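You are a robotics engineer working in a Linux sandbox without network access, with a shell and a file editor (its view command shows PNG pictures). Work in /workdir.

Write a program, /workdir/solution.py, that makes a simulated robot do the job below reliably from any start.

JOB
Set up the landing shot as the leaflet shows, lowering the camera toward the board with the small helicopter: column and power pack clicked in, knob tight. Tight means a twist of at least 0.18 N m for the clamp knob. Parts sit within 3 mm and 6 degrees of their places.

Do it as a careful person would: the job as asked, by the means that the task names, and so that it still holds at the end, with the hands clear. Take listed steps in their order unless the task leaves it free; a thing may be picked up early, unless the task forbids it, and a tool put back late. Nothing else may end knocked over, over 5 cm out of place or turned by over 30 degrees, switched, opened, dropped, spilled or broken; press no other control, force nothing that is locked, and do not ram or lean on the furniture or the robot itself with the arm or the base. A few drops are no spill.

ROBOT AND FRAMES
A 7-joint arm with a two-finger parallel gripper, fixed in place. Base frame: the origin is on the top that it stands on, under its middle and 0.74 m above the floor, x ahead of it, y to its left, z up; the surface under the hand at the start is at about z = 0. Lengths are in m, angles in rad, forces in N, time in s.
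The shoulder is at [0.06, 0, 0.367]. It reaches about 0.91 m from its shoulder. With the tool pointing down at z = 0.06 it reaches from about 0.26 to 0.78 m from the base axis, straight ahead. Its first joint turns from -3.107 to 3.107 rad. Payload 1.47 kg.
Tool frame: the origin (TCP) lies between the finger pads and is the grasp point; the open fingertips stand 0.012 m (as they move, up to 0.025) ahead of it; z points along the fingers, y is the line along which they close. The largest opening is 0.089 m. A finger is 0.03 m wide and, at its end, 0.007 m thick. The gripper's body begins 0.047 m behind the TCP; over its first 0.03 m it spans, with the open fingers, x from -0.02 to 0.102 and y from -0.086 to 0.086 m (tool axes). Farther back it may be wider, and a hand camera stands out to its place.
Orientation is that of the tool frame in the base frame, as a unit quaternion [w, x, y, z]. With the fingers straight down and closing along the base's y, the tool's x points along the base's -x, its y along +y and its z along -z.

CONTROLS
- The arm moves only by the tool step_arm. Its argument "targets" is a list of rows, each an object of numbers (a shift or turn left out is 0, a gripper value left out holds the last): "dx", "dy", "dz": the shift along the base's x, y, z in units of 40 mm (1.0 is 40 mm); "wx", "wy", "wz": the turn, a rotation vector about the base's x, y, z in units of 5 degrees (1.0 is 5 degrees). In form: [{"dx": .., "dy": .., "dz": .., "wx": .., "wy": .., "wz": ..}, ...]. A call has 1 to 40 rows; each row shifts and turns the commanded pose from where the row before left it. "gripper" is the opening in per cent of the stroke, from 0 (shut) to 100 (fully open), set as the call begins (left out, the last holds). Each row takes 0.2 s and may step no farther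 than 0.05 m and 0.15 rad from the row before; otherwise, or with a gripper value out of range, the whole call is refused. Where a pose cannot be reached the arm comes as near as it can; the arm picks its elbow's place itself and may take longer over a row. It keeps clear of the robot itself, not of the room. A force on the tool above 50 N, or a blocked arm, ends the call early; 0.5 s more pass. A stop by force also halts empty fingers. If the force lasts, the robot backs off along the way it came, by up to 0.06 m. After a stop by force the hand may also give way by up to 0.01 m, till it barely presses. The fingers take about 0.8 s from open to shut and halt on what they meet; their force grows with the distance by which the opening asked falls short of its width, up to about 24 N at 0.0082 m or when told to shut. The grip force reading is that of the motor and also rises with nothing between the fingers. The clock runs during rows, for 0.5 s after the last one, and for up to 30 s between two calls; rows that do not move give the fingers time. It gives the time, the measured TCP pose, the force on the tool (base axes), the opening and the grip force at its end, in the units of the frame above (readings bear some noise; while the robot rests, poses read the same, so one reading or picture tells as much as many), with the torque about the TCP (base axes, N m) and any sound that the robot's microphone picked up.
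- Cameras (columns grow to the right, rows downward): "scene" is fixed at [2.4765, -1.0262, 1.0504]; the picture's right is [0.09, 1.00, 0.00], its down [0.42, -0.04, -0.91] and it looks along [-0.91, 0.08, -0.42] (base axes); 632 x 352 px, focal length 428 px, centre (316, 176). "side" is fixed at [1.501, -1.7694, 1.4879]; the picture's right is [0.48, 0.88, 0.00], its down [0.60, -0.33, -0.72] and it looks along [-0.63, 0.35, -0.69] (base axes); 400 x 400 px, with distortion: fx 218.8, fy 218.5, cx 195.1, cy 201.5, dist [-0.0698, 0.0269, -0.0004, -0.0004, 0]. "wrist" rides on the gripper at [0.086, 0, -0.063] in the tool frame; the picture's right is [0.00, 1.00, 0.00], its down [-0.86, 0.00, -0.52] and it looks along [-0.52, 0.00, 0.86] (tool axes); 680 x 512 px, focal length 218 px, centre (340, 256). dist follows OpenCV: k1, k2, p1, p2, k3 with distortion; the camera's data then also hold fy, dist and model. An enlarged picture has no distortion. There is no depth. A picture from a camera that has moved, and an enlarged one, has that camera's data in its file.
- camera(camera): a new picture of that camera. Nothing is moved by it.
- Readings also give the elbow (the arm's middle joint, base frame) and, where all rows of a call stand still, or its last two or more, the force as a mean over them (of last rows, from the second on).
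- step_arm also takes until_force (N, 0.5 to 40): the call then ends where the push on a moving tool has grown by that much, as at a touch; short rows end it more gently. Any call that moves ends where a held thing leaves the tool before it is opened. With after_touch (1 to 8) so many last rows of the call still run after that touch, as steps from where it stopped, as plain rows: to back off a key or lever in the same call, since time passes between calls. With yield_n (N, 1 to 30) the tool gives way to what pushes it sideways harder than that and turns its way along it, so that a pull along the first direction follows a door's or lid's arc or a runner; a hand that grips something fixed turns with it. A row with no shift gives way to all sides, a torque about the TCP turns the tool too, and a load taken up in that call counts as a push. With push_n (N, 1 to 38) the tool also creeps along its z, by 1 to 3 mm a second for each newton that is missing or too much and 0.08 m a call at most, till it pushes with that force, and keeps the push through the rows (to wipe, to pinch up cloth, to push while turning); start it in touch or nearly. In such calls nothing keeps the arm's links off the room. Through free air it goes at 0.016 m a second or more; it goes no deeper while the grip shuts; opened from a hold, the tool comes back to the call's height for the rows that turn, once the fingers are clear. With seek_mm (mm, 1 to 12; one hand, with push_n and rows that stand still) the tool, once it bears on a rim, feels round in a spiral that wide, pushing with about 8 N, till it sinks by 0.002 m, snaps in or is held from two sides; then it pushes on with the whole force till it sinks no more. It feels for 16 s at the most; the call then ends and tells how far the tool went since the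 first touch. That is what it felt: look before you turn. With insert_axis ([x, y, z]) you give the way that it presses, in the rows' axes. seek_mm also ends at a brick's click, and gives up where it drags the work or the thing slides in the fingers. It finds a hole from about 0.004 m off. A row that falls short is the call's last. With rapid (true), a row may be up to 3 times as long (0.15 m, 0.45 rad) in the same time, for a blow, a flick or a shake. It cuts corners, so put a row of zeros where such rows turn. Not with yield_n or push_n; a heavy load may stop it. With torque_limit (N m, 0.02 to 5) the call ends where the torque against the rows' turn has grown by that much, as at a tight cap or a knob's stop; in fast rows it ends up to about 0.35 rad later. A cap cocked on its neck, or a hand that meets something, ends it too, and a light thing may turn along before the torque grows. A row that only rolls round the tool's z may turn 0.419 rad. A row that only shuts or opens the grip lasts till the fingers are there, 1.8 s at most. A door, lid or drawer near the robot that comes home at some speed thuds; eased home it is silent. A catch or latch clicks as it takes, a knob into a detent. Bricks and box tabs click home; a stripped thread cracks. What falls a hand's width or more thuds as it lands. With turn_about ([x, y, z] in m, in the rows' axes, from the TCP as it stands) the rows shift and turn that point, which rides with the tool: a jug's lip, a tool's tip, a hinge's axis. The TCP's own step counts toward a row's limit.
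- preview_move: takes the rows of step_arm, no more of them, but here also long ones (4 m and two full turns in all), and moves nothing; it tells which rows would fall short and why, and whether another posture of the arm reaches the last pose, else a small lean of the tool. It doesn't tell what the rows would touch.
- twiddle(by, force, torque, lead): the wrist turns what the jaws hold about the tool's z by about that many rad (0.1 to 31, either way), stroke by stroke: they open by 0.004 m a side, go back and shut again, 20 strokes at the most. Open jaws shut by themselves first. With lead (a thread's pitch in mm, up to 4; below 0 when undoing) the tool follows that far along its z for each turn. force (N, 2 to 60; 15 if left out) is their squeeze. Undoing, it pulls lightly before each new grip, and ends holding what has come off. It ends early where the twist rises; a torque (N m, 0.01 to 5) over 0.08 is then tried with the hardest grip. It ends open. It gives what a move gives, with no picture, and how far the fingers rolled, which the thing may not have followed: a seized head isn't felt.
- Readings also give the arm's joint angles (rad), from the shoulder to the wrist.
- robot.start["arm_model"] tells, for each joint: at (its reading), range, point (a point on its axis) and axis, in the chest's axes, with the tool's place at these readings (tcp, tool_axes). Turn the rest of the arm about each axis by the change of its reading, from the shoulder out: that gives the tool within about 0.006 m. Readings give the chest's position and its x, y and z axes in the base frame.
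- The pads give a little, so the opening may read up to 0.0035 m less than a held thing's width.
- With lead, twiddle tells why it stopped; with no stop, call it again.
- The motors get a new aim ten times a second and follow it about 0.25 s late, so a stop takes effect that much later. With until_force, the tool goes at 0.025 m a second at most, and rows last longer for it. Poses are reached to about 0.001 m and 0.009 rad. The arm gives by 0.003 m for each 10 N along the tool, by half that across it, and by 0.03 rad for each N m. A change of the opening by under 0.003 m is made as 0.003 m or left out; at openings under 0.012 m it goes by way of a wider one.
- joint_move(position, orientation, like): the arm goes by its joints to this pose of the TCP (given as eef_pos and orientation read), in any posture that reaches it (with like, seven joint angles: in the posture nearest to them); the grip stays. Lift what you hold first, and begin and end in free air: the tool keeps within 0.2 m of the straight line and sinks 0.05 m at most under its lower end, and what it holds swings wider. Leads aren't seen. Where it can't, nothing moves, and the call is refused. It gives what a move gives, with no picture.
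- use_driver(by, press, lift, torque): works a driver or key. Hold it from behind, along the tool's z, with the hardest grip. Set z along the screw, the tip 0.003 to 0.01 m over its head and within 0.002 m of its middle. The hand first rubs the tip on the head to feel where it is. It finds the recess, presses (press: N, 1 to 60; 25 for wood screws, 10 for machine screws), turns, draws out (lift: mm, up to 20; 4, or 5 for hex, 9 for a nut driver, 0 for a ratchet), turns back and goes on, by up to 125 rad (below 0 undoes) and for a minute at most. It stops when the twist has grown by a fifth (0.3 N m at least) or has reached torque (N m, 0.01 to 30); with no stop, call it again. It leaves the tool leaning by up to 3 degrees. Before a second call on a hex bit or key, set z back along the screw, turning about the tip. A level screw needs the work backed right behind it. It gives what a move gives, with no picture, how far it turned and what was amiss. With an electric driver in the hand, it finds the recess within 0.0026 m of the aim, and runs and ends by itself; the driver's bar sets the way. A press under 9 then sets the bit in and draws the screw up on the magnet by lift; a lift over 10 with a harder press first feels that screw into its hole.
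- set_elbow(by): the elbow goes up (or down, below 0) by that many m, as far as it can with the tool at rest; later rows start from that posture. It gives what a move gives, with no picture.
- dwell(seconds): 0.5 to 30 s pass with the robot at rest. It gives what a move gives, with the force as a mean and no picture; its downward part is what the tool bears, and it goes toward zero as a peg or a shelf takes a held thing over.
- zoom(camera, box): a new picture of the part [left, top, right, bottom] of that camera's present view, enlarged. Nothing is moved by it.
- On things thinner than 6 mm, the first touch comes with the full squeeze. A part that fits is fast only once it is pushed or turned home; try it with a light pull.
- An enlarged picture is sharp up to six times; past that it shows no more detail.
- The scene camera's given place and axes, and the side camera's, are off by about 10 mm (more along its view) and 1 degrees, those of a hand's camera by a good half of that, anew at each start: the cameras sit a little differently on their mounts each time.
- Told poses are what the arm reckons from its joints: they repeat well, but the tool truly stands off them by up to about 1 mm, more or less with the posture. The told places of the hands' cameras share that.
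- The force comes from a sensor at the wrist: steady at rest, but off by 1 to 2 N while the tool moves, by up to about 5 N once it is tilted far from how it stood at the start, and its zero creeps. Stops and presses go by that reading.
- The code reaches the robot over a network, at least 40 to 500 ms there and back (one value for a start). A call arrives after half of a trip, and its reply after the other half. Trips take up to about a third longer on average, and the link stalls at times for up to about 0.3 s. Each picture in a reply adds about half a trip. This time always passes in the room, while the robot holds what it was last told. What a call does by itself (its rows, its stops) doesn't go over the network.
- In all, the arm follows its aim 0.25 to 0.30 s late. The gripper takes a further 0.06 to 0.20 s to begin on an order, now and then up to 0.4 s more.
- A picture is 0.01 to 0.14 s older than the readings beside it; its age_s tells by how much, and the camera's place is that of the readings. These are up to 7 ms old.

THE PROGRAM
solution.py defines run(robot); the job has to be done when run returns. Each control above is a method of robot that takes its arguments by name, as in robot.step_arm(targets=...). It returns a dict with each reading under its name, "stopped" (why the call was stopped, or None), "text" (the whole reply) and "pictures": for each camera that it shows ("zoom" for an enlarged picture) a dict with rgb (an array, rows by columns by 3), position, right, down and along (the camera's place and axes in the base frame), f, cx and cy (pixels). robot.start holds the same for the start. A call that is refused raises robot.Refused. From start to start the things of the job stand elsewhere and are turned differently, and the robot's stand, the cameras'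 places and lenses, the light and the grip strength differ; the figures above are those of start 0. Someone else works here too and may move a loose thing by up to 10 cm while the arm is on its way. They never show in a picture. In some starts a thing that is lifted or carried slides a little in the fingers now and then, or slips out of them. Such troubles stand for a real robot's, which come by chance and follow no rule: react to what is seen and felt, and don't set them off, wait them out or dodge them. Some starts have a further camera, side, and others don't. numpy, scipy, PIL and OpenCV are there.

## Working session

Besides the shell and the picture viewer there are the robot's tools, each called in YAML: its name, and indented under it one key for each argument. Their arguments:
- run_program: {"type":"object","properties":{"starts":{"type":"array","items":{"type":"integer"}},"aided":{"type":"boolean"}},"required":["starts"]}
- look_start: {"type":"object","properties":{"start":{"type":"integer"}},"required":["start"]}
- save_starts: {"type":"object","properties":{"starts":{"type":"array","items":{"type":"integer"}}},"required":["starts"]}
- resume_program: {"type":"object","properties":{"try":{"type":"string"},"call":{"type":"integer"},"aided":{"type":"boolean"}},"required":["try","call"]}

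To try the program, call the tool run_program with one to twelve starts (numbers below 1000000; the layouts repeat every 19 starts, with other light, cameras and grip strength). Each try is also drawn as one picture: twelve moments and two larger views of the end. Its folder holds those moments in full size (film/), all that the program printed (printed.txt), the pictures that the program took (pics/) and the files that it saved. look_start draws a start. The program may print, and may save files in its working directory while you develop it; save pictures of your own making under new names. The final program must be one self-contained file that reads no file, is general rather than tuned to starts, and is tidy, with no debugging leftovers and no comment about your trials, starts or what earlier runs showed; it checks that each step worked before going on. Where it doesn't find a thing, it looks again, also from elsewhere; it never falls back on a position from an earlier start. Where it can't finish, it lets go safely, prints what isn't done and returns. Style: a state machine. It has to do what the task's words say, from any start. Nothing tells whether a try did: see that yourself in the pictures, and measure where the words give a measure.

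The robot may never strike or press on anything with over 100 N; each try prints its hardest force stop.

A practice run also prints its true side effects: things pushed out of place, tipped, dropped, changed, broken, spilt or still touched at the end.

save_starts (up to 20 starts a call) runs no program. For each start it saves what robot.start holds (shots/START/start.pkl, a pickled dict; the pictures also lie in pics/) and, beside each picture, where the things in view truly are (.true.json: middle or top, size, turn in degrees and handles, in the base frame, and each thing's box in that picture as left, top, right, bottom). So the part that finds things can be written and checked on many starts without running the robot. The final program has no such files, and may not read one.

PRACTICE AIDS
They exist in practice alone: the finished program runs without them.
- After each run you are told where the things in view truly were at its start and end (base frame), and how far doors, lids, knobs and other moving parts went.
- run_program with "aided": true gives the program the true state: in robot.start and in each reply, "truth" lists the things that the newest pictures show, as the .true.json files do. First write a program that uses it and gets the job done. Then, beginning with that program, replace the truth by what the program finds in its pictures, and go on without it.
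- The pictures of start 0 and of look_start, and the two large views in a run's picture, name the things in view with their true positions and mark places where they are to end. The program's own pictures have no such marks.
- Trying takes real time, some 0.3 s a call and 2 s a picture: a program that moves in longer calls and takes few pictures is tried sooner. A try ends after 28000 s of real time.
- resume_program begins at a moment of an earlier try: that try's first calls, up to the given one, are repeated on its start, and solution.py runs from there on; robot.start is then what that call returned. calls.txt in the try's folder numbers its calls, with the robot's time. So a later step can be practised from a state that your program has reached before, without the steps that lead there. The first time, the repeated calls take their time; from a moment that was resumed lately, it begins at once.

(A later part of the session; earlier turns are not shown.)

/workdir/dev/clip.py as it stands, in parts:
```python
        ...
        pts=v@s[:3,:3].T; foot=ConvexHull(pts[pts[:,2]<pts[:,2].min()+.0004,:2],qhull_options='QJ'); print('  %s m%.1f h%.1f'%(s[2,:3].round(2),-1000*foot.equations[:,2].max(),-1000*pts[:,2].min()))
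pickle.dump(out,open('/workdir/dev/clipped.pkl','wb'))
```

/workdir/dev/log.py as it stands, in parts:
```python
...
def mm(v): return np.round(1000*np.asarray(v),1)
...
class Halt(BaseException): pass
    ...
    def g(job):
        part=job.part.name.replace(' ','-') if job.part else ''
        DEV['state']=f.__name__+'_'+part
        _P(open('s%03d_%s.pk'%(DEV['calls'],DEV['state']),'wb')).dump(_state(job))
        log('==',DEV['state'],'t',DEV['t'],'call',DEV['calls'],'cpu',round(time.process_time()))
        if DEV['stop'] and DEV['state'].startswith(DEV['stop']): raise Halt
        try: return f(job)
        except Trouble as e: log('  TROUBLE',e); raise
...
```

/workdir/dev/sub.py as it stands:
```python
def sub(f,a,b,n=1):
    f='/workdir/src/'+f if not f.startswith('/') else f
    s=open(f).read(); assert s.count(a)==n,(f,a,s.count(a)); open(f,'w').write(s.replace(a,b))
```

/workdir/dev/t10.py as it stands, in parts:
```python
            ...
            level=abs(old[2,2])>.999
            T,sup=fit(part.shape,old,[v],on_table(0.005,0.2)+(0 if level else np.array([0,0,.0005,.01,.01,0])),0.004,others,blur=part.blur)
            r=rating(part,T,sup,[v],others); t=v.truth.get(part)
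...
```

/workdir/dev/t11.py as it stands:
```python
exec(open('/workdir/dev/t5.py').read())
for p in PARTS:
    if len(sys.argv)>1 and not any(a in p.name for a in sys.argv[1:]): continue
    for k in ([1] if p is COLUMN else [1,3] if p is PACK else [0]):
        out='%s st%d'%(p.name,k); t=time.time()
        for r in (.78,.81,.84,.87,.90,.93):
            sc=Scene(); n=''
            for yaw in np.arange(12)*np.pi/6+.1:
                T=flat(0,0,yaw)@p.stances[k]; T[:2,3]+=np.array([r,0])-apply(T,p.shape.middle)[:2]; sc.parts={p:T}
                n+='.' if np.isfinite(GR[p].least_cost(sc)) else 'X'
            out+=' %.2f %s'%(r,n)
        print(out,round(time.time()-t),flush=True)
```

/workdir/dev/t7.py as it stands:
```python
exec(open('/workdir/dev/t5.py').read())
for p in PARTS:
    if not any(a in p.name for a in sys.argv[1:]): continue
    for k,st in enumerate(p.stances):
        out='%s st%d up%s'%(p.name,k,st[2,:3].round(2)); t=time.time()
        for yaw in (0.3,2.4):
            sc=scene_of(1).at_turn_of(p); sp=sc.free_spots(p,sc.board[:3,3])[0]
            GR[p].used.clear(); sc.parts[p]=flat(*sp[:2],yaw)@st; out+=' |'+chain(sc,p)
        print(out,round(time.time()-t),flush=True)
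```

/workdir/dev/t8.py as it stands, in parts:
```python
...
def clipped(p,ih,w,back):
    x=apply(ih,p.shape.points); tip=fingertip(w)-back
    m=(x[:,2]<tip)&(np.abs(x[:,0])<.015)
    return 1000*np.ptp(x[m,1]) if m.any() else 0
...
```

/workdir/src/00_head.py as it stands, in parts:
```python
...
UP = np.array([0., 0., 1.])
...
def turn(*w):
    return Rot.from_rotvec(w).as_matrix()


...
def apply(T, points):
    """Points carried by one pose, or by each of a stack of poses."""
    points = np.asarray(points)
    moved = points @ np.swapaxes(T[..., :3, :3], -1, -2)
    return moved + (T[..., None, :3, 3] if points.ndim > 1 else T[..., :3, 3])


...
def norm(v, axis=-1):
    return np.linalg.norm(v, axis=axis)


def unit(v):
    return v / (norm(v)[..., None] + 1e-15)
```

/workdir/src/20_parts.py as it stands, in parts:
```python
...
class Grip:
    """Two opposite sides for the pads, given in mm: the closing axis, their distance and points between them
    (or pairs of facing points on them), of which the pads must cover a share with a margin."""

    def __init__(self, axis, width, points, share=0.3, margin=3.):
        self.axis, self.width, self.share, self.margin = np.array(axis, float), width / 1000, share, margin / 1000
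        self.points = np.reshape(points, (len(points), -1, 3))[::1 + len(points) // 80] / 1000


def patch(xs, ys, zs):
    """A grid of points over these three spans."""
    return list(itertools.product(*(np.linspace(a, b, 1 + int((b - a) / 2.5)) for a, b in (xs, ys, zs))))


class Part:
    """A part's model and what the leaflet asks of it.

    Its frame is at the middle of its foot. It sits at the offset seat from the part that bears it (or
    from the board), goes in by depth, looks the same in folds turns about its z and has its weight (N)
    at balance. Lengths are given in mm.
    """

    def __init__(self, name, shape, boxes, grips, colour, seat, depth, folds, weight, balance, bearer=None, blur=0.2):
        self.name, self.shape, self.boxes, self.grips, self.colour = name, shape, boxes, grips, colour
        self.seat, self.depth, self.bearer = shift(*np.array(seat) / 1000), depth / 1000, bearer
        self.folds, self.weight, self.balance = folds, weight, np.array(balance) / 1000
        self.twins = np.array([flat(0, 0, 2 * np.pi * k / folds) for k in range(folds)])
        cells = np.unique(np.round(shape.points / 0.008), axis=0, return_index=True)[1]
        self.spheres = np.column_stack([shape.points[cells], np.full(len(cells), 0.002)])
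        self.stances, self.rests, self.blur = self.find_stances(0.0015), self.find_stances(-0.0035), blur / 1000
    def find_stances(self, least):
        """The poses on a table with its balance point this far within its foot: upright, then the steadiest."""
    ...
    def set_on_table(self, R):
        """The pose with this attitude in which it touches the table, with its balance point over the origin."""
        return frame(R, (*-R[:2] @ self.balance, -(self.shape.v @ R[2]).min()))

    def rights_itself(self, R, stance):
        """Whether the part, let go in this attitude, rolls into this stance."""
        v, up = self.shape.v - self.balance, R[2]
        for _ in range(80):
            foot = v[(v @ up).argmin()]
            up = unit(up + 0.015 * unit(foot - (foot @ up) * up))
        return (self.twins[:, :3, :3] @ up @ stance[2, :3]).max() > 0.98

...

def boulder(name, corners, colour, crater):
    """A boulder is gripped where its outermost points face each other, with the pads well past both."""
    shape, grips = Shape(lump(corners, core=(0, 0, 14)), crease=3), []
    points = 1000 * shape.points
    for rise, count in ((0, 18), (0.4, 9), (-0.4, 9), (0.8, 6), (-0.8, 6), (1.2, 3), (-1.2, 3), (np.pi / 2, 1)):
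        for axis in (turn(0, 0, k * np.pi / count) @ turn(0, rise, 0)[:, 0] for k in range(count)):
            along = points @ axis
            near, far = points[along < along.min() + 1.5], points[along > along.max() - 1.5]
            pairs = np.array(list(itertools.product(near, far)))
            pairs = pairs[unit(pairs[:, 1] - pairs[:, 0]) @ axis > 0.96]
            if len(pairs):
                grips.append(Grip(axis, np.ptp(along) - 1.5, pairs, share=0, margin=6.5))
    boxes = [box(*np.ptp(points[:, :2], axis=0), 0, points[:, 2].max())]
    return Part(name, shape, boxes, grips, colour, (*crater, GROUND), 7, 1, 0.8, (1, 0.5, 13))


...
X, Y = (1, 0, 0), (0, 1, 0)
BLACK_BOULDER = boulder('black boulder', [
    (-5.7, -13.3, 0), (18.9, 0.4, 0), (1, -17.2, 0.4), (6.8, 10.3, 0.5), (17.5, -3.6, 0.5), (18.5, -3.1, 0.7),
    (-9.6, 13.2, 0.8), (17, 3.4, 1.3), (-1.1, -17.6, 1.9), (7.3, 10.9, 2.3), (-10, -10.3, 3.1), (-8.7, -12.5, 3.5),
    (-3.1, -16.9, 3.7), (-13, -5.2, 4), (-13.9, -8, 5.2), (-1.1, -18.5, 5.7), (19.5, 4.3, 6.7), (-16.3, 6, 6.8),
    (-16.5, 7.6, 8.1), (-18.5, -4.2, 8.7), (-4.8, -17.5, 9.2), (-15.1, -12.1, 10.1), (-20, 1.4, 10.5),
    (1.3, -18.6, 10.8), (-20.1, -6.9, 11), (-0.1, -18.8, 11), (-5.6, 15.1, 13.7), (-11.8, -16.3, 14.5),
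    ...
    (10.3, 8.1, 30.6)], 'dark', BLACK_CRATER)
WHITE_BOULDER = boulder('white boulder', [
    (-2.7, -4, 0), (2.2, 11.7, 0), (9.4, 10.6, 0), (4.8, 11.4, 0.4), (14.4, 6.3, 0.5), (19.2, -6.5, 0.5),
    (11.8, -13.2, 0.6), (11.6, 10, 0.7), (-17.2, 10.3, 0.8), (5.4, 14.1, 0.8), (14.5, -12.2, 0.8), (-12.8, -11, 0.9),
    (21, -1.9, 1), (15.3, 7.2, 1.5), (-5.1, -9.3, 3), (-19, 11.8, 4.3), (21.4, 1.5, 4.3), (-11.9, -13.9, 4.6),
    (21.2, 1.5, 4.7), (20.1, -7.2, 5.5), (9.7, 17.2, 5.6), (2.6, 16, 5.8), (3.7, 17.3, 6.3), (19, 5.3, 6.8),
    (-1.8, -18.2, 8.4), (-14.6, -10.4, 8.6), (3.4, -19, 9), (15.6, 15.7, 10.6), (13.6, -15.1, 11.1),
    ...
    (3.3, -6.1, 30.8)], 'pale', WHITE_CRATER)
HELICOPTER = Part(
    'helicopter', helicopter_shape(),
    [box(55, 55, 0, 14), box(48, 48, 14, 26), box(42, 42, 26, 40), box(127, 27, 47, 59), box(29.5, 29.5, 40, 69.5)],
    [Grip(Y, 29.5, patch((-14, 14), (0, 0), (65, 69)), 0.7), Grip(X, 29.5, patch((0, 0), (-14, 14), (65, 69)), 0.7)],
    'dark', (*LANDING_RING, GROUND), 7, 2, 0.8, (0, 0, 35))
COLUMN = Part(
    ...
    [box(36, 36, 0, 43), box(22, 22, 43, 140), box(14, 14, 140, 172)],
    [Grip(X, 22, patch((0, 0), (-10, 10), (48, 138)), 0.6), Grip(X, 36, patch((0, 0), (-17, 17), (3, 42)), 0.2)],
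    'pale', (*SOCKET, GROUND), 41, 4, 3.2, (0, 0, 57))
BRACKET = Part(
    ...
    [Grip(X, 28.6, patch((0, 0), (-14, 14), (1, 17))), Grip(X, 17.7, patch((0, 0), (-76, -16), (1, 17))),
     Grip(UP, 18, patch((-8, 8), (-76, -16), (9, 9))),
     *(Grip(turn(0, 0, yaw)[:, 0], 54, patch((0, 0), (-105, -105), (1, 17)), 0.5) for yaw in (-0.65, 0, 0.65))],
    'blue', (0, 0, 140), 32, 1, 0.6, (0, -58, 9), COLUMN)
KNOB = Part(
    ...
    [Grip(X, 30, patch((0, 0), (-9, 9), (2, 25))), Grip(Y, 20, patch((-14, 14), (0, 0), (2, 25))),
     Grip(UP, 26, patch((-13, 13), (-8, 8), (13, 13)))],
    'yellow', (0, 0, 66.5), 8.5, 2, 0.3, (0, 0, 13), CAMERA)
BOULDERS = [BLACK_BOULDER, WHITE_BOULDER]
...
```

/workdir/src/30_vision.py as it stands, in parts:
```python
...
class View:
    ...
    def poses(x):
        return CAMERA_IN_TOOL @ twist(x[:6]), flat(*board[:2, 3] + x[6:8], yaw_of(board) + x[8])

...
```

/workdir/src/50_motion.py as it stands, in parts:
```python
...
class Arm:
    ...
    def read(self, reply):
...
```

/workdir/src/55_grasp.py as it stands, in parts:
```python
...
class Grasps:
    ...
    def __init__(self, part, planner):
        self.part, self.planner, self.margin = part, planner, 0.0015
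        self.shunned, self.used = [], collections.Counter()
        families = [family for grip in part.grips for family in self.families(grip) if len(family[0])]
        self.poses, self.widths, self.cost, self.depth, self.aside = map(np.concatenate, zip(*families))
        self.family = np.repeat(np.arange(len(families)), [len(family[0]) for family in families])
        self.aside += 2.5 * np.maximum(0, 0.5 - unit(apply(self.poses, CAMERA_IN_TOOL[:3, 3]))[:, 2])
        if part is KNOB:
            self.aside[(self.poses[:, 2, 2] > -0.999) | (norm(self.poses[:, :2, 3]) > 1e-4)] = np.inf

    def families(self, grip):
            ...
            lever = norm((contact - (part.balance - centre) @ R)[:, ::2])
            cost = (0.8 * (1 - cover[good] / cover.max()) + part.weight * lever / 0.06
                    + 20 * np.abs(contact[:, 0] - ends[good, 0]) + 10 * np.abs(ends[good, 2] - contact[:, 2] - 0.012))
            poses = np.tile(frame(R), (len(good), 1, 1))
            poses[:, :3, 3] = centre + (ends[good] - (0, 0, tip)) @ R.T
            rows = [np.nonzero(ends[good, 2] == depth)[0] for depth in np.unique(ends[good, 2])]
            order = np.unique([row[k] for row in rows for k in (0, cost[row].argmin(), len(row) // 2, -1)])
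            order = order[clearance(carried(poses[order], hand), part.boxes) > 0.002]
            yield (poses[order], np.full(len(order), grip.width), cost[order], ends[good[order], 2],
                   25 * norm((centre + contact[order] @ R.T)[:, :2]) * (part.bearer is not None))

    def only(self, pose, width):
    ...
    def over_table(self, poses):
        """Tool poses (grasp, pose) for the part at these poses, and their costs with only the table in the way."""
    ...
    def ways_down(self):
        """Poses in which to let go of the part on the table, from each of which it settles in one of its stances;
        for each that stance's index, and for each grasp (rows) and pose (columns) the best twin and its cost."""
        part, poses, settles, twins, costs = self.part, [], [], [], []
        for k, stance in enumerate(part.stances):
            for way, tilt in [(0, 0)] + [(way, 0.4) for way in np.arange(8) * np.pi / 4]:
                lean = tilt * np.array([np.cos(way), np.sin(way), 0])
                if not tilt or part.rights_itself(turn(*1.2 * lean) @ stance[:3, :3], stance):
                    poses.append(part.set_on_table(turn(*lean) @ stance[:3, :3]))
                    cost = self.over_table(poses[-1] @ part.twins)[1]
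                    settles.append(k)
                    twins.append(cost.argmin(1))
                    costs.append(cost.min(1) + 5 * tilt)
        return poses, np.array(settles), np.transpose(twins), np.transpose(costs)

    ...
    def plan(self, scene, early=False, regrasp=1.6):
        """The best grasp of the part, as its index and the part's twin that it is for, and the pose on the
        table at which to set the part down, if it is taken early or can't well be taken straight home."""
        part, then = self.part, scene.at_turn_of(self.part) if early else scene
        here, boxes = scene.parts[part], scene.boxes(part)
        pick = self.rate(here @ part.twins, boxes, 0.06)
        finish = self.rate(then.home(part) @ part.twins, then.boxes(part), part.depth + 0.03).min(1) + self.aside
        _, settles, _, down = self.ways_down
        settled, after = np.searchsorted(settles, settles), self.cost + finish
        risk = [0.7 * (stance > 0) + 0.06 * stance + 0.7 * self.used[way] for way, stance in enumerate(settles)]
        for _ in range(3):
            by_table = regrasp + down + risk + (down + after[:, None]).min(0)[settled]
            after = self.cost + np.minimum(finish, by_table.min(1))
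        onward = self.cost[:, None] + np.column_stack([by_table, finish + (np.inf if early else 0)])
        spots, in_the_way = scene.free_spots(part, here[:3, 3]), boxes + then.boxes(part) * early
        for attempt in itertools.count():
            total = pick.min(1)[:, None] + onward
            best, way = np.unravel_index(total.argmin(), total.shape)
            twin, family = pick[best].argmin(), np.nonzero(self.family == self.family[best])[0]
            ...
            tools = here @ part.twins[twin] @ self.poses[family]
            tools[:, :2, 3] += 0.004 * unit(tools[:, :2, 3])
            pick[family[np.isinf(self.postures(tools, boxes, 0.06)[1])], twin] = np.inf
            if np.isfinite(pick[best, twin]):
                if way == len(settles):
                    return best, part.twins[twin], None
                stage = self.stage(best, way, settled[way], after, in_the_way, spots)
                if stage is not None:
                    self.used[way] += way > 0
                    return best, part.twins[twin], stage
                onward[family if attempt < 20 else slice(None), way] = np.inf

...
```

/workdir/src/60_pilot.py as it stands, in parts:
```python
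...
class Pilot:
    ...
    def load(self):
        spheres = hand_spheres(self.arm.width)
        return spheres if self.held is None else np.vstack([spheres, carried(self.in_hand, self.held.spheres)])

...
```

```bash
cd /workdir; grep -n "blur" src/*.py | cut -c1-170; cat src/10_shapes.py | sed -n 58,165p
```

```text
src/20_parts.py:29:    def __init__(self, name, shape, boxes, grips, colour, seat, depth, folds, weight, balance, bearer=None, blur=0.2):
src/20_parts.py:36:        self.stances, self.rests, self.blur = self.find_stances(0.0015), self.find_stances(-0.0035), blur / 1000
src/30_vision.py:116:def fit(shape, guess, views, sigma, slack, others=(), pivot=None, blur=0.00015):
src/30_vision.py:120:    shape's middle, with the base's axes), slack how far off an edge may be at first and blur how
src/30_vision.py:128:    for stage in np.geomspace(slack, min(slack, 4 * blur), 5):
src/30_vision.py:140:                S.append(np.tile([reach / 2, max(0.8, reach / 6, blur / size)], (len(idx), 1)))
src/40_detect.py:74:    fits = [fit(LEAFLET, T, [view], on_table(0.02, 0.1), 0.02, blur=0.001) for T in guesses]
src/40_detect.py:124:            T, support = fit(part.shape, guess, views, sigma, 0.005, others, blur=part.blur)
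src/40_detect.py:140:            and fit(part.shape, T, [view], on_table(0.002, 0.03), 0.003, others, blur=part.blur)[1] < 0.45)
src/70_spotter.py:72:            return fit(part.shape, guess, [view], sigma, 0.005, self.scene.bodies(), pivot, part.blur)
src/70_spotter.py:109:            T, support = fit(part.shape, old, views[part], sigma, 0.006, scene.bodies(part), blur=part.blur)
    return apply(frame(turn(*w), to), solid[0]), solid[1]


class Shape:
    """A mesh, given in mm, with sample points along the edges that can show in a picture."""

    def __init__(self, *solids, spacing=2., crease=0.6):
        self.pieces, triangles, edges, first = [], [], {}, 0
        for v, faces in solids:
            for face in faces:
                c = v[face] - v[face].mean(0)
                normal = unit(np.cross(c, np.roll(c, -1, 0)).sum(0))
                f = [first + i for i in face]
                triangles += [[f[0], f[i], f[i + 1]] for i in range(1, len(f) - 1)]
                for a, b in zip(f, f[1:] + f[:1]):
                    edges.setdefault((min(a, b), max(a, b)), []).append(normal)
            self.pieces.append(slice(first, first + len(v)))
            first += len(v)
        self.v, self.triangles = np.vstack([v for v, _ in solids]) / 1000, np.array(triangles)
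        rows = []
        for (a, b), normals in edges.items():
            if normals[0] @ normals[-1] < 0.99999:
                along = self.v[b] - self.v[a]
                n = max(1, round(1000 * norm(along) / spacing))
                rows += [[self.v[a] + (i + 0.5) / n * along, unit(along), normals[0], normals[-1]] for i in range(n)]
        self.points, self.along, self.n1, self.n2 = np.array(rows).transpose(1, 0, 2)
        self.sharp = (self.n1 * self.n2).sum(1) < np.cos(crease)
        self.middle = (self.v.min(0) + self.v.max(0)) / 2
        self.radius = norm(self.v - self.middle).max()


def box(sx, sy, z0, z1, x=0., y=0., rounded=False):
    """A box, given in mm, for keeping clear: its pose, its half sizes and whether it is a cylinder."""
    return shift(x / 1000, y / 1000, (z0 + z1) / 2000), np.array([sx, sy, z1 - z0]) / 2000, rounded


def drum(r, z0, z1, x=0., y=0.):
    return box(2 * r, 2 * r, z0, z1, x, y, rounded=True)


# ------------------------------------------------------- the fixed scenery
GROUND, FLOOR, SOCKET_TOP = 18., 19.5, 59.
SOCKET, LANDING_RING, BLACK_CRATER, WHITE_CRATER = (0, 75), (0, -30), (-87, -45), (87, 10)
CRATER = [(40.1, FLOOR), (34.6, 24.3), (32, 24.3), (28, FLOOR)]
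BOARD_SOLIDS = [
    loft([square(280, 230, 0), square(280, 230, 23.9), square(260, 210, 23.9), square(260, 210, FLOOR)]),
    loft([square(s, s, z, *SOCKET) for s, z in
          ((48.2, FLOOR), (48.2, SOCKET_TOP), (41.2, SOCKET_TOP), (36.5, SOCKET_TOP - 2.3), (36.5, FLOOR))], True),
    tube([(44.2, FLOOR), (44.2, 25.1), (41.5, 25.1), (38.6, FLOOR)], *LANDING_RING),
    tube(CRATER, *BLACK_CRATER), tube(CRATER, *WHITE_CRATER),
    block(22, 24, 0, 3, -151), block(22, 24, 0, 3, 151)]
BOARD, BOARD_CLOSE = Shape(*BOARD_SOLIDS, spacing=6.), Shape(*BOARD_SOLIDS, spacing=2.)
BOARD_TRIM = Shape(
    *(block(280, 12, 0, 24, 0, y) for y in (-110, 110)), *(block(12, 230, 0, 24, x) for x in (-135, 135)),
    *(turned(block(8, 17, FLOOR, 25, 41.5), 0, 0, k * np.pi / 8, to=(*LANDING_RING, 0)) for k in range(16)),
    block(50, 50, FLOOR, SOCKET_TOP, *SOCKET), *BOARD_SOLIDS[-2:], spacing=100.)
BOARD_BOXES = [box(280, 230, 0, 22), box(326, 24, 0, 7), box(48.2, 48.2, 0, SOCKET_TOP, *SOCKET),
               *(box(280, 10, 0, 24.5, 0, y) for y in (-110, 110)), *(box(10, 230, 0, 24.5, x) for x in (-135, 135))]

LEAFLET = Shape(turned(block(420, 1, 0, 297), -0.524, 0, 0, to=(0, -95, 7)), spacing=8.)
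LEAFLET_BOXES = [(frame(turn(-0.524, 0, 0), (0, -0.004, 0.124)), np.array([0.214, 0.024, 0.155]), False),
                 box(430, 100, 0, 150, 0, 55)]
LEAFLET_USUALLY = shift(0, 0.248, 0)
WALL_BOXES = [box(4000, 1000, 0, 2000, 0, 860)]

STAND = Shape(block(288, 360, 68, 100, -8, 42), post(68, 100, 450, 60, 0, 12), post(115, 0, 68, 0, 0, 12), spacing=50.)
STAND_BOXES = [box(288, 360, 66, 101, -8, 42), drum(115, 0, 70), drum(66, 100, 290, 60, 0),
               drum(110, 290, 430, 60, 0), drum(55, 100, 1300, -120, 175)]


# ---------------------------------------------------------------- the hand
STROKE = 0.0888
PAD_SPHERES = 64
CAMERA_IN_TOOL = frame(np.column_stack([(0, 1, 0), unit(np.array([-0.856, 0, -0.517])),
                                        unit(np.array([-0.517, 0, 0.856]))]), (0.086, 0, -0.063))


def fingertip(width):
    """How far the fingertips stand ahead of the TCP at this opening."""
    return np.sqrt(0.055 ** 2 - (width / 2 - 0.009) ** 2) - 0.0297


def hand_spheres(width):
    """The hand as rows of x, y, z and radius in the tool frame, those of the pads first."""
    half, tip = width / 2, fingertip(width)
    finger = [(x, half + y, tip - z, 0.001) for x in (-0.014, -0.007, 0, 0.007, 0.014) for y in (0.001, 0.006)
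              for z in (0.001, 0.007, 0.014, 0.024, 0.035) if z < 0.002 or abs(x) > 0.01]
    finger += [(x, half + 0.009, tip - z, 0.006) for x in (-0.005, 0.005) for z in (0.014, 0.024, 0.034)]
    finger += [(0, half + y, tip - z, 0.013) for y, z in ((0.010, 0.044), (0.022, 0.056), (0.031, 0.068))]
    finger += [(0, half / 2 + 0.038, -0.075, 0.013)]
    body = [(x, y, -0.055, 0.009) for x in (-0.015, 0, 0.015) for y in (-0.043, -0.028, -0.014, 0, 0.014, 0.028, 0.043)]
    body += [(0, y, z, r) for y in (-0.022, 0.022) for z, r in ((-0.085, 0.036), (-0.12, 0.043))]
    body += [(0, 0, -0.16, 0.058), (0, 0, -0.2, 0.052), (0, 0, -0.24, 0.052),
             (0.083, 0, -0.068, 0.029), (0.055, 0, -0.088, 0.016), (-0.05, 0, -0.093, 0.030)]
    return np.vstack([np.repeat(finger, 2, axis=0) * np.tile([[1, 1, 1, 1], [1, -1, 1, 1]], (len(finger), 1)), body])


def hand_shape(width):
    """What of the hand can hide things from its camera."""
    half, tip = 500 * width, 1000 * fingertip(width)
    solids = [block(48, 104, -150, -44)]
    for side in (-1, 1):
        solids += [block(33, 9, tip - 38, tip + 1, 0, side * (half + 3.5)),
                   block(24, 10, tip - 38, tip - 6, 0, side * (half + 11)),
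                   lump([(x, side * y, z) for x in (-14, 14) for y, z in
                         ((half, tip - 36), (half + 18, tip - 34), (half + 44, tip - 66), (45, -90), (12, -72))])]
    return Shape(*solids, spacing=100.)
```

```bash
cd /workdir; python - <<'EOF'
exec(open('dev/sub.py').read())
import pickle,re,numpy as np
V=pickle.load(open('dev/clipped.pkl','rb'))
def fmt(V,tail):
    V=V[np.argsort(V[:,2],kind='stable')]
    toks=['(%s)'%', '.join(('%g'%(x+0.)) for x in v)+',' for v in V]; toks[-1]=toks[-1][:-1]+'],'; toks+=tail
    lines=['   ']
    for t in toks:
        if len(lines[-1])+1+len(t)>120: lines.append('   ')
        lines[-1]+=' '+t
    return '\n'.join(lines)+'\n'
s=open('src/20_parts.py').read()
a=s.index("BLACK_BOULDER = boulder("); b=s.index("HELICOPTER = Part(")
s=s[:a]+"BLACK_BOULDER = boulder('black boulder', [\n"+fmt(V['black boulder'],["'dark',","BLACK_CRATER,","(1, -0.2, 13.8))"])+"WHITE_BOULDER = boulder('white boulder', [\n"+fmt(V['white boulder'],["'pale',","WHITE_CRATER,","(0.9, 1.5, 12.4))"])+s[b:]
open('src/20_parts.py','w').write(s)
f='20_parts.py'
sub(f,"def boulder(name, corners, colour, crater):","def boulder(name, corners, colour, crater, balance):")
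sub(f,"7, 1, 0.8, (1, 0.5, 13))","7, 1, 0.8, balance, foot=3.5)")
sub(f,"bearer=None, blur=0.2):","bearer=None, foot=1.5):")
sub(f,"""        self.stances, self.rests, self.blur = self.find_stances(0.0015), self.find_stances(-0.0035), blur / 1000
""","""        self.stances, self.rests = self.find_stances(foot / 1000), self.find_stances(-0.0035)
""")
sub(f,"""    from the board), goes in by depth, looks the same in folds turns about its z and has its weight (N)
    at balance. Lengths are given in mm.
""","""    from the board), goes in by depth, looks the same in folds turns about its z and has its weight (N)
    at balance. It is sure to stand on a side that reaches past its balance by foot, and may rest on
    others. Lengths are given in mm.
""")
sub(f,'''    (or pairs of facing points on them), of which the pads must cover a share with a margin."""

    def __init__(self, axis, width, points, share=0.3, margin=3.):
        self.axis, self.width, self.share, self.margin = np.array(axis, float), width / 1000, share, margin / 1000
        self.points = np.reshape(points, (len(points), -1, 3))[::1 + len(points) // 80] / 1000
''','''    (or pairs of facing points on them), of which the pads must cover a share with a margin."""

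    def __init__(self, axis, width, points, share=0.3, margin=3., makeshift=False):
        self.axis, self.width, self.share, self.margin = np.array(axis, float), width / 1000, share, margin / 1000
        self.points, self.makeshift = np.reshape(points, (len(points), -1, 3))[::1 + len(points) // 80] / 1000, makeshift


def corner_grips(one, other, points):
    """Grips across the corners of a block with these two sides, only good for bringing a part nearer."""
    diagonals = np.add(one, other), np.subtract(one, other)
    return [Grip(unit(diagonal), norm(diagonal), points, margin=4.5, makeshift=True) for diagonal in diagonals]
''')
sub(f,'''    [Grip(Y, 29.5, patch((-14, 14), (0, 0), (65, 69)), 0.7), Grip(X, 29.5, patch((0, 0), (-14, 14), (65, 69)), 0.7)],
''','''    [Grip(Y, 29.5, patch((-14, 14), (0, 0), (65, 69)), 0.7), Grip(X, 29.5, patch((0, 0), (-14, 14), (65, 69)), 0.7),
     *corner_grips((29.5, 0, 0), (0, 29.5, 0), [(0, 0, 67)])],
''')
sub(f,'''Grip(X, 36, patch((0, 0), (-17, 17), (3, 42)), 0.2)],
''','''Grip(X, 36, patch((0, 0), (-17, 17), (3, 42)), 0.2),
     *corner_grips((36, 0, 0), (0, 0, 43), patch((0, 0), (-17, 17), (21.5, 21.5)))],
''')
sub(f,'''     Grip(UP, 18, patch((-8, 8), (-76, -16), (9, 9))),
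''','''     Grip(UP, 18, patch((-8, 8), (-76, -16), (9, 9))),
     *corner_grips((28.6, 0, 0), (0, 28.6, 0), patch((0, 0), (0, 0), (1, 17))),
''')
sub(f,'''     Grip(UP, 26, patch((-13, 13), (-8, 8), (13, 13)))],
''','''     Grip(UP, 26, patch((-13, 13), (-8, 8), (13, 13))),
     *corner_grips((30, 0, 0), (0, 0, 26), patch((0, 0), (-9, 9), (13, 13)))],
''')
f='55_grasp.py'
sub(f,'''            yield (poses[order], np.full(len(order), grip.width), cost[order], ends[good[order], 2],
                   25 * norm((centre + contact[order] @ R.T)[:, :2]) * (part.bearer is not None))
''','''            off_axis = norm((centre + contact[order] @ R.T)[:, :2]) * (part.bearer is not None)
            yield (poses[order], np.full(len(order), grip.width), cost[order] + 1.5 * grip.makeshift,
                   ends[good[order], 2], 25 * off_axis + (np.inf if grip.makeshift else 0))
''')
sub(f,"[(way, 0.4) for way in np.arange(8) * np.pi / 4]","list(itertools.product(np.arange(8) * np.pi / 4, (0.3, 0.55)))")
sub(f,"turn(*1.2 * lean)","turn(*(1 + 0.1 / tilt) * lean)")
sub('30_vision.py',"blur=0.00015","blur=0.0002")
sub('40_detect.py',", blur=part.blur","",2)
sub('70_spotter.py',", blur=part.blur","")
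sub('70_spotter.py',", pivot, part.blur",", pivot")
EOF
awk 'length>120 {print FILENAME": "FNR}' src/*.py; grep -n "def ways_down" -A18 src/55_grasp.py; sed -i 's/,blur=part.blur//' dev/t10.py; python dev/t11.py col bra pow heli
```

```text
src/20_parts.py: 13
131:    def ways_down(self):
132-        """Poses in which to let go of the part on the table, from each of which it settles in one of its stances;
133-        for each that stance's index, and for each grasp (rows) and pose (columns) the best twin and its cost."""
134-        part, poses, settles, twins, costs = self.part, [], [], [], []
135-        for k, stance in enumerate(part.stances):
136-            for way, tilt in [(0, 0)] + list(itertools.product(np.arange(8) * np.pi / 4, (0.3, 0.55))):
137-                lean = tilt * np.array([np.cos(way), np.sin(way), 0])
138-                if not tilt or part.rights_itself(turn(*(1 + 0.1 / tilt) * lean) @ stance[:3, :3], stance):
139-                    poses.append(part.set_on_table(turn(*lean) @ stance[:3, :3]))
140-                    cost = self.over_table(poses[-1] @ part.twins)[1]
141-                    settles.append(k)
142-                    twins.append(cost.argmin(1))
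143-                    costs.append(cost.min(1) + 5 * tilt)
144-        return poses, np.array(settles), np.transpose(twins), np.transpose(costs)
145-
146-    def least_cost(self, scene):
147-        """The cost of the easiest grasp of the part where it lies."""
148-        part = self.part
149-        return (self.rate(scene.parts[part] @ part.twins, scene.boxes(part), 0.06).min(1) + self.cost).min()
helicopter st0 0.78 ............ 0.81 ............ 0.84 ............ 0.87 ............ 0.90 ............ 0.93 ...X.....X.. 5
column st1 0.78 ............ 0.81 ............ 0.84 ............ 0.87 ............ 0.90 ...XX...X... 0.93 ...XXX.XXX.. 6
bracket st0 0.78 ............ 0.81 ............ 0.84 ............ 0.87 ......X..... 0.90 X.....X..... 0.93 X.....XX...X 7
power pack st1 0.78 ............ 0.81 ............ 0.84 ............ 0.87 ............ 0.90 ............ 0.93 XXXXXXXXXXXX 7
power pack st3 0.78 ............ 0.81 ............ 0.84 ............ 0.87 ............ 0.90 ............ 0.93 XXXXXXXXXXXX 6
```

```bash
cd /workdir; python - <<'EOF'
exec(open('dev/sub.py').read())
f='20_parts.py'
sub(f,'''        self.axis, self.width, self.share, self.margin = np.array(axis, float), width / 1000, share, margin / 1000
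        self.points, self.makeshift = np.reshape(points, (len(points), -1, 3))[::1 + len(points) // 80] / 1000, makeshift
''','''        self.axis, self.width, self.makeshift = np.array(axis, float), width / 1000, makeshift
        self.points = np.reshape(points, (len(points), -1, 3))[::1 + len(points) // 80] / 1000
        self.share, self.margin = share, margin / 1000
''')
sub(f,'''    (or pairs of facing points on them), of which the pads must cover a share with a margin."""
''','''    (or pairs of facing points on them), of which the pads must cover a share with a margin. A makeshift
    grip only serves to bring the part to a better place on the table."""
''')
sub(f,'''    """Grips across the corners of a block with these two sides, only good for bringing a part nearer."""''','''    """The grips across the corners of a block with these two sides."""''')
sub(f,'''     *(Grip(turn(0, 0, yaw)[:, 0], 54, patch((0, 0), (-105, -105), (1, 17)), 0.5) for yaw in (-0.65, 0, 0.65))],
''','''     *(Grip(turn(0, 0, yaw)[:, 0], 54, patch((0, 0), (-105, -105), (1, 17)), 0.5, makeshift=abs(yaw) > 0.8)
       for yaw in (-0.95, -0.65, 0, 0.65, 0.95))],
''')
sub('55_grasp.py','''            for way, tilt in [(0, 0)] + list(itertools.product(np.arange(8) * np.pi / 4, (0.3, 0.55))):
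                lean = tilt * np.array([np.cos(way), np.sin(way), 0])
                if not tilt or part.rights_itself(turn(*(1 + 0.1 / tilt) * lean) @ stance[:3, :3], stance):
                    poses.append(part.set_on_table(turn(*lean) @ stance[:3, :3]))
''','''            for way, tilt in [(0, 0), *itertools.product(np.arange(8) * np.pi / 4, (0.3, 0.55))]:
                axis = turn(0, 0, way)[:, 0]
                if not tilt or part.rights_itself(turn(*(tilt + 0.1) * axis) @ stance[:3, :3], stance):
                    poses.append(part.set_on_table(turn(*tilt * axis) @ stance[:3, :3]))
''')
EOF
awk 'length>120 {print FILENAME": "FNR}' src/*.py; sed -i 's/for k,st in enumerate(p.stances):/for k,st in enumerate(p.rests if "boulder" in p.name else p.stances):/' dev/t7.py; (python dev/t7.py white > /tmp/w.txt 2>&1 &); python dev/t11.py bra;  python dev/t7.py black; cat /tmp/w.txt
```

```text
bracket st0 0.78 ............ 0.81 ............ 0.84 ............ 0.87 ......X..... 0.90 X.....X..... 0.93 X.....XX...X 7
black boulder st0 up[0. 0. 1.] | 0>0 | 0>0 7
black boulder st1 up[ 0.27  0.25 -0.93] | FAIL | FAIL 4
black boulder st2 up[-0.17 -0.96  0.23] | 32>45 | 32>45 4
black boulder st3 up[-0.63  0.77  0.13] | 22>60* 0>0 | 22>60* 0>0 23
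black boulder st4 up[0.52 0.78 0.36] | 39>30 | 28>45 4
black boulder st5 up[ 0.62 -0.79 -0.01] | 16>58* 17>0 | 60>30* 0>0 24
black boulder st6 up[0.15 0.99 0.03] | 58>30* 0>0 | 28>60* 0>0 24
black boulder st7 up[-0.34  0.82 -0.46] | 28>61* 32>0 | 28>61* 32>0 24
black boulder st8 up[0.65 0.53 0.54] | 27>30 | 12>45 4
black boulder st9 up[-0.12  0.99 -0.11] | 51>28* 17>0 | 21>58* 17>0 24
black boulder st10 up[0.52 0.05 0.85] | 32>0 | 18>15 4
black boulder st11 up[ 0.53  0.84 -0.1 ] | 38>60* 0>0 | 21>58* 17>0 24
black boulder st12 up[-0.11 -0.58 -0.8 ] | 54>13* 32>45 | 39>28* 32>45 16
black boulder st13 up[ 0.97 -0.21 -0.15] | 39>60 | 39>60 4
black boulder st14 up[0.35 0.66 0.66] | 34>15 | 19>30 4
black boulder st15 up[-0.98  0.21 -0.01] | 16>58* 17>0 | 31>60* 0>0 23
black boulder st16 up[ 0.37 -0.93  0.07] | 26>60 | 26>60 4
black boulder st17 up[-0.44 -0.58  0.69] | 31>15 | 32>15 4
black boulder st18 up[ 0.21 -0.56 -0.8 ] | 32>43* 32>45 | 32>43* 32>45 17
black boulder st19 up[0.97 0.   0.23] | 31>45 | 33>45 5
black boulder st20 up[ 0.03  0.89 -0.45] | 57>28* 32>0 | 27>58* 32>0 25
black boulder st21 up[ 0.01 -0.92 -0.39] | 25>13* 32>45 | 25>13* 32>45 15
black boulder st22 up[ 0.83 -0.28  0.48] | 31>30 | 46>15 4
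black boulder st23 up[-0.38 -0.32 -0.87] | 12>54* 34>60 | 54>28* 32>45 16
black boulder st24 up[-0.52 -0.8   0.3 ] | 28>45 | 28>45 4
black boulder st25 up[-0.84 -0.02 -0.54] | 38>61* 32>0 | 33>58* 32>0 25
black boulder st26 up[ 0.87 -0.5  -0.03] | 32>60* 0>0 | 32>60* 0>0 23
white boulder st0 up[0. 0. 1.] | 0>0 | 0>0 4
white boulder st1 up[-0.95 -0.08 -0.31] | 19>59* 32>0 | 48>29* 32>0 13
white boulder st2 up[ 0.66  0.55 -0.51] | 1>62* 21>57* 34>58* 17>0 | 1>62* 21>57* 34>58* 17>0 31
white boulder st3 up[-0.04 -0.95 -0.31] | 22>57* 23>58* 17>0 | 22>57* 23>58* 17>0 21
white boulder st4 up[-0.17 -0.29 -0.94] | 24>38* 34>58* 17>0 | 15>57* 34>58* 17>0 21
white boulder st5 up[-0.16  0.96 -0.2 ] | 29>59* 17>0 | 29>59* 17>0 12
white boulder st6 up[ 0.14 -0.84  0.53] | 27>24* 17>0 | 27>24* 17>0 12
white boulder st7 up[0.08 0.8  0.6 ] | 53>0 | 14>45* 0>0 7
white boulder st8 up[-0.61 -0.57  0.55] | 42>15 | 42>15 3
white boulder st9 up[-0.36  0.78 -0.51] | 31>61* 32>0 | 31>61* 32>0 12
white boulder st10 up[-0.1   0.76 -0.64] | 40>59* 32>0 | 40>59* 32>0 13
white boulder st11 up[-0.37 -0.59  0.72] | 44>0 | 44>0 3
white boulder st12 up[-0.61 -0.28 -0.74] | 21>13* 34>58* 17>0 | 11>27* 34>58* 17>0 22
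white boulder st13 up[-0.18 -0.66 -0.73] | 6>46* 36>58* 17>0 | 20>31* 36>58* 17>0 22
white boulder st14 up[ 0.94  0.32 -0.07] | 46>33* 17>0 | 18>61* 17>0 12
white boulder st15 up[-0.6   0.8   0.02] | 30>40* 24>15 | 33>60* 0>0 12
white boulder st16 up[-0.89  0.44 -0.12] | 15>59* 32>0 | 35>33* 32>0 13
white boulder st17 up[-0.93 -0.36  0.04] | 30>43* 17>0 | 30>43* 17>0 13
white boulder st18 up[ 0.74 -0.64 -0.18] | 29>61* 17>0 | 40>43* 17>0 13
white boulder st19 up[-0.19  0.98  0.1 ] | 40>45* 0>0 | 26>60* 0>0 12
white boulder st20 up[-0.92  0.34  0.21] | 15>57* 17>0 | 15>57* 17>0 13
white boulder st21 up[0.9  0.19 0.38] | 13>43* 17>0 | 39>20* 17>0 12
white boulder st22 up[ 0.38  0.85 -0.37] | 60>38* 32>0 | 39>49* 22>42* 34>58* 17>0 22
```

```bash
cd /workdir; cat > /tmp/a.py <<'EOF'
exec(open('/workdir/dev/t5.py').read())
p=BLACK_BOULDER; g=GR[p]; print(len(g.poses),len(p.grips))
poses,settles,tw,down=g.ways_down
for k in range(len(p.stances)):
    pick=g.over_table(p.stances[k][None])[1][:,0]
    ok=np.isfinite(pick)
    print('from',k,ok.sum(),[(j,int(np.isfinite(down[ok][:,settles==j]).any(1).sum()),round(float((pick[ok,None]+down[ok][:,settles==j]+g.cost[ok,None]).min()),1)) for j in range(len(p.stances))])
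p=WHITE_BOULDER; g=GR[p]; print(len(g.poses),len(p.grips))
poses,settles,tw,down=g.ways_down
for k in range(len(p.stances)):
    pick=g.over_table(p.stances[k][None])[1][:,0]
    ok=np.isfinite(pick)
    print('from',k,ok.sum(),[(j,int(np.isfinite(down[ok][:,settles==j]).any(1).sum()),round(float((pick[ok,None]+down[ok][:,settles==j]+g.cost[ok,None]).min()),1)) for j in range(len(p.stances))])
EOF
python /tmp/a.py; sed -i 's/margin=6.5/margin=5/' src/20_parts.py; python /tmp/a.py;  sed -i 's/margin=5)/margin=6.5)/' src/20_parts.py
```

```text
47074 53
from 0 3421 [(0, 3421, 0.1), (1, 0, inf), (2, 402, 1.5), (3, 408, 1.6)]
from 1 491 [(0, 0, inf), (1, 491, 0.9), (2, 0, inf), (3, 0, inf)]
from 2 460 [(0, 196, 1.5), (1, 0, inf), (2, 460, 0.3), (3, 0, inf)]
from 3 303 [(0, 53, 1.6), (1, 3, 4.4), (2, 0, inf), (3, 303, 0.3)]
40806 52
from 0 452 [(0, 452, 0.2), (1, 1, 5.4), (2, 0, inf), (3, 8, 4.7), (4, 0, inf)]
from 1 909 [(0, 62, 3.3), (1, 909, 0.4), (2, 0, inf), (3, 43, 3.9), (4, 422, 1.6)]
from 2 57 [(0, 0, inf), (1, 0, inf), (2, 57, 0.5), (3, 0, inf), (4, 4, 3.7)]
from 3 198 [(0, 0, inf), (1, 20, 4.2), (2, 6, 6.7), (3, 198, 0.6), (4, 56, 2.8)]
from 4 1621 [(0, 0, inf), (1, 302, 1.6), (2, 528, 2.8), (3, 546, 2.7), (4, 1621, 0.2)]
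55825 53
from 0 4110 [(0, 4110, 0.0), (1, 0, inf), (2, 571, 1.5), (3, 589, 1.3)]
from 1 792 [(0, 0, inf), (1, 792, 0.8), (2, 1, 5.6), (3, 1, 5.0)]
from 2 766 [(0, 294, 1.5), (1, 4, 5.0), (2, 766, 0.3), (3, 0, inf)]
from 3 613 [(0, 129, 1.3), (1, 9, 4.1), (2, 0, inf), (3, 613, 0.2)]
49599 52
from 0 780 [(0, 780, 0.1), (1, 3, 3.8), (2, 2, 4.8), (3, 14, 4.6), (4, 0, inf)]
from 1 1332 [(0, 93, 3.4), (1, 1332, 0.3), (2, 1, 5.7), (3, 94, 3.4), (4, 614, 1.5)]
from 2 128 [(0, 0, inf), (1, 0, inf), (2, 128, 0.3), (3, 0, inf), (4, 18, 2.9)]
from 3 398 [(0, 0, inf), (1, 49, 3.5), (2, 18, 6.6), (3, 398, 0.2), (4, 106, 2.7)]
from 4 2424 [(0, 0, inf), (1, 528, 1.5), (2, 937, 2.7), (3, 839, 2.6), (4, 2424, 0.1)]
```

```bash
cd /workdir; cat > /tmp/a.py <<'EOF'
exec(open('/workdir/dev/t5.py').read())
for p,k in ((BLACK_BOULDER,1),(WHITE_BOULDER,2)):
    g=GR[p]; S=p.stances[k]
    tools,pick=g.over_table(S[None]); ok=np.isfinite(pick[:,0]); ax=np.abs(g.poses[:,:3,1]).round(3)
    print(p.name,'z-up in world',S[:3,2].round(2), 'others', [ (S[:3,:3]@s[2,:3]).round(2) for s in p.stances])
    for gr in p.grips:
        a=S[:3,:3]@gr.axis
        if abs(a[2])>.45: continue
        m=ok&(np.abs(g.poses[:,:3,1]@gr.axis)>.9999)
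        lean=np.degrees(np.arcsin(np.cross(tools[m,0,:3,2],-UP)@a))
        print('  az %4.0f el %3.0f w %.1f h %s n %d'%(np.degrees(np.arctan2(a[1],a[0]))%180,np.degrees(np.arcsin(a[2])),1000*gr.width,(1000*apply(S,gr.points.reshape(-1,3))[:,2].reshape(-1,2).max(0)).round(0),m.sum()),(lean.min().round(),lean.max().round()) if m.any() else '')
EOF
python /tmp/a.py | sed 's/np.float64//g'
```

```text
black boulder z-up in world [-0.27 -0.25 -0.93] others [array([-0.27, -0.25, -0.93]), array([ 0., -0.,  1.]), array([ 0.86,  0.01, -0.5 ]), array([-0.76,  0.65, -0.1 ])]
  az   88 el  16 w 40.1 h [ 9. 27.] n 0 
  az   78 el  18 w 42.6 h [ 7. 20.] n 0 
  az   68 el  20 w 43.7 h [ 6. 17.] n 0 
  az   57 el  21 w 43.6 h [ 6. 15.] n 0 
  az   46 el  22 w 42.2 h [ 4. 14.] n 0 
  az   36 el  22 w 39.7 h [ 4. 14.] n 0 
  az   25 el  21 w 37.5 h [ 6. 14.] n 0 
  az   14 el  19 w 35.5 h [ 9. 13.] n 0 
  az    4 el  17 w 34.2 h [11. 13.] n 0 
  az  174 el  15 w 34.1 h [12. 11.] n 0 
  az  164 el  12 w 34.3 h [14. 14.] n 0 
  az  155 el   8 w 33.6 h [15. 20.] n 23 ((-49.0), (54.0))
  az  145 el   5 w 32.7 h [15. 23.] n 50 ((-51.0), (53.0))
  az  136 el   1 w 31.7 h [14. 22.] n 52 ((-52.0), (53.0))
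  az  127 el  -3 w 32.4 h [27. 21.] n 179 ((-52.0), (53.0))
  az  117 el  -6 w 34.0 h [28. 18.] n 115 ((-51.0), (54.0))
  az  108 el -10 w 36.0 h [28. 15.] n 50 ((-49.0), (54.0))
  az   98 el -13 w 37.1 h [29. 12.] n 12 ((-17.0), (12.0))
  az  136 el  26 w 37.4 h [ 3. 25.] n 0 
  az  118 el  19 w 38.8 h [ 3. 23.] n 0 
  az  100 el  12 w 40.1 h [ 2. 20.] n 0 
  az   82 el  -6 w 41.7 h [12. 11.] n 0 
  az   64 el  -3 w 44.2 h [10. 11.] n 0 
  az   46 el  -1 w 42.3 h [13. 10.] n 4 ((1.0), (1.0))
  az   28 el  -2 w 39.3 h [20. 10.] n 6 ((-6.0), (9.0))
  az    9 el  -5 w 39.1 h [20.  9.] n 0 
  az  172 el -10 w 38.7 h [21.  9.] n 0 
  az  154 el -16 w 36.9 h [23.  8.] n 0 
  az  136 el -24 w 37.1 h [28.  3.] n 0 
  az   53 el -24 w 40.2 h [20.  9.] n 0 
  az   30 el -25 w 39.5 h [20.  9.] n 0 
white boulder z-up in world [-0.66 -0.55 -0.51] others [array([-0.66, -0.55, -0.51]), array([ 0.16,  0.85, -0.51]), array([-0.,  0.,  1.]), array([ 0.9 , -0.16, -0.39]), array([0.82, 0.54, 0.21])]
  az  146 el  25 w 33.5 h [12. 18.] n 0 
  az  140 el  17 w 36.8 h [12. 14.] n 0 
  az  135 el   9 w 39.6 h [16. 11.] n 0 
  az  130 el  -0 w 41.7 h [22. 11.] n 15 ((-14.0), (1.0))
  az  125 el  -9 w 43.2 h [26. 10.] n 0 
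  az  119 el -17 w 44.1 h [28.  9.] n 0 
  az  113 el -26 w 43.8 h [30.  8.] n 0 
  az  114 el  20 w 37.4 h [ 9. 12.] n 0 
  az  105 el   3 w 41.6 h [18. 13.] n 8 ((-13.0), (2.0))
  az   94 el -11 w 41.4 h [19. 13.] n 4 ((-4.0), (-4.0))
  az   80 el  24 w 37.0 h [13. 26.] n 0 
  az  179 el  24 w 32.3 h [ 4. 24.] n 0 
  az  155 el  -4 w 42.2 h [18.  8.] n 0 
  az  146 el -20 w 45.7 h [28.  5.] n 0 
  az   81 el   9 w 40.7 h [12. 14.] n 0 
  az   67 el   5 w 38.4 h [13. 16.] n 16 ((-26.0), (4.0))
  az   47 el  13 w 37.3 h [ 6. 24.] n 0 
  az   26 el  11 w 36.1 h [ 6. 20.] n 0 
  az    8 el   1 w 34.4 h [18. 12.] n 14 ((-56.0), (4.0))
  az  175 el -15 w 42.0 h [19.  2.] n 0 
  az   54 el -14 w 34.4 h [8. 6.] n 0 
  az   33 el -10 w 30.9 h [8. 7.] n 0 
```

```bash
cd /workdir; python - <<'EOF'
exec(open('dev/sub.py').read())
f='20_parts.py'
sub(f,''' A makeshift
    grip only serves to bring the part to a better place on the table."""

    def __init__(self, axis, width, points, share=0.3, margin=3., makeshift=False):
        self.axis, self.width, self.makeshift = np.array(axis, float), width / 1000, makeshift
        self.points = np.reshape(points, (len(points), -1, 3))[::1 + len(points) // 80] / 1000
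        self.share, self.margin = share, margin / 1000
''',''' With less
    margin than firm the grip is a makeshift, which only serves to move or turn the part on the table."""

    def __init__(self, axis, width, points, share=0.3, margin=3., firm=0.):
        self.axis, self.share = np.array(axis, float), share
        self.width, self.margin, self.firm = width / 1000, margin / 1000, firm / 1000
        self.points = np.reshape(points, (len(points), -1, 3))[::1 + len(points) // 80] / 1000
''')
sub(f,"margin=4.5, makeshift=True","margin=4.5, firm=np.inf")
sub(f,"share=0, margin=6.5","share=0, margin=4.5, firm=6.5")
sub(f,''', 0.5, makeshift=abs(yaw) > 0.8)
       for yaw in (-0.95, -0.65, 0, 0.65, 0.95))],''',''', 0.5) for yaw in (-0.65, 0, 0.65))],''')
sub(f,", foot=3.5)",")")
sub(f,"bearer=None, foot=1.5):","bearer=None):")
sub(f,"self.find_stances(foot / 1000)","self.find_stances(0.0015)")
sub(f,''' It is sure to stand on a side that reaches past its balance by foot, and may rest on
    others. Lengths are given in mm.''',''' Lengths are given in mm.''')
f='55_grasp.py'
sub(f,'''            yield (poses[order], np.full(len(order), grip.width), cost[order] + 1.5 * grip.makeshift,
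                   ends[good[order], 2], 25 * off_axis + (np.inf if grip.makeshift else 0))
''','''            makeshift = inside[good[order]].max(1) < grip.firm
            yield (poses[order], np.full(len(order), grip.width), cost[order] + 1.5 * makeshift,
                   ends[good[order], 2], np.where(makeshift, np.inf, 25 * off_axis))
''')
sub(f,'''        risk = [0.7 * (stance > 0) + 0.06 * stance + 0.7 * self.used[way] for way, stance in enumerate(settles)]
''','''        risk = 0.6 * (settles > 0) + 0.1 * settles
        for way in self.used:
            risk += 0.4 * (np.arange(len(settles)) == way) + 0.6 * (settles == settles[way]) * (settles > 0)
''')
sub(f,"self.shunned, self.used = [], collections.Counter()","self.shunned, self.used = [], []")
sub(f,"self.used[way] += way > 0","self.used.append(way)")
sub('/workdir/dev/t7.py','enumerate(p.rests if "boulder" in p.name else p.stances)','enumerate(p.rests[:9] if "boulder" in p.name else p.stances)')
EOF
awk 'length>120 {print FILENAME": "FNR}' src/*.py; (python dev/t7.py white > /tmp/w.txt 2>&1 &); python dev/t7.py black; sleep 30; cat /tmp/w.txt
```

```text
black boulder st0 up[0. 0. 1.] | 0>0 | 0>0 10
black boulder st1 up[ 0.27  0.25 -0.93] | 38>41* 34>45 | 23>56* 34>45 24
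black boulder st2 up[-0.17 -0.96  0.23] | 32>45 | 32>45 5
black boulder st3 up[-0.63  0.77  0.13] | 22>60* 0>0 | 22>60* 0>0 27
black boulder st4 up[0.52 0.78 0.36] | 39>30 | 28>45 5
black boulder st5 up[ 0.62 -0.79 -0.01] | 16>58* 17>0 | 16>58* 17>0 27
black boulder st6 up[0.15 0.99 0.03] | 58>30* 0>0 | 28>60* 0>0 27
black boulder st7 up[-0.34  0.82 -0.46] | 20>54* 39>30 | 35>39* 39>30 23
black boulder st8 up[0.65 0.53 0.54] | 27>30 | 12>45 6
white boulder st0 up[0. 0. 1.] | 0>0 | 0>0 7
white boulder st1 up[-0.95 -0.08 -0.31] | 19>59* 32>0 | 48>29* 32>0 18
white boulder st2 up[ 0.66  0.55 -0.51] | 13>47* 28>49* 17>0 | 13>47* 28>49* 17>0 31
white boulder st3 up[-0.04 -0.95 -0.31] | 28>62* 32>0 | 28>62* 32>0 16
white boulder st4 up[-0.17 -0.29 -0.94] | 24>38* 34>58* 17>0 | 22>42* 34>58* 17>0 27
white boulder st5 up[-0.16  0.96 -0.2 ] | 57>15* 32>0 | 29>60* 17>0 16
white boulder st6 up[ 0.14 -0.84  0.53] | 27>24* 17>0 | 27>24* 17>0 15
white boulder st7 up[0.08 0.8  0.6 ] | 53>0 | 25>13* 17>0 10
white boulder st8 up[-0.61 -0.57  0.55] | 42>15 | 42>15 4
```

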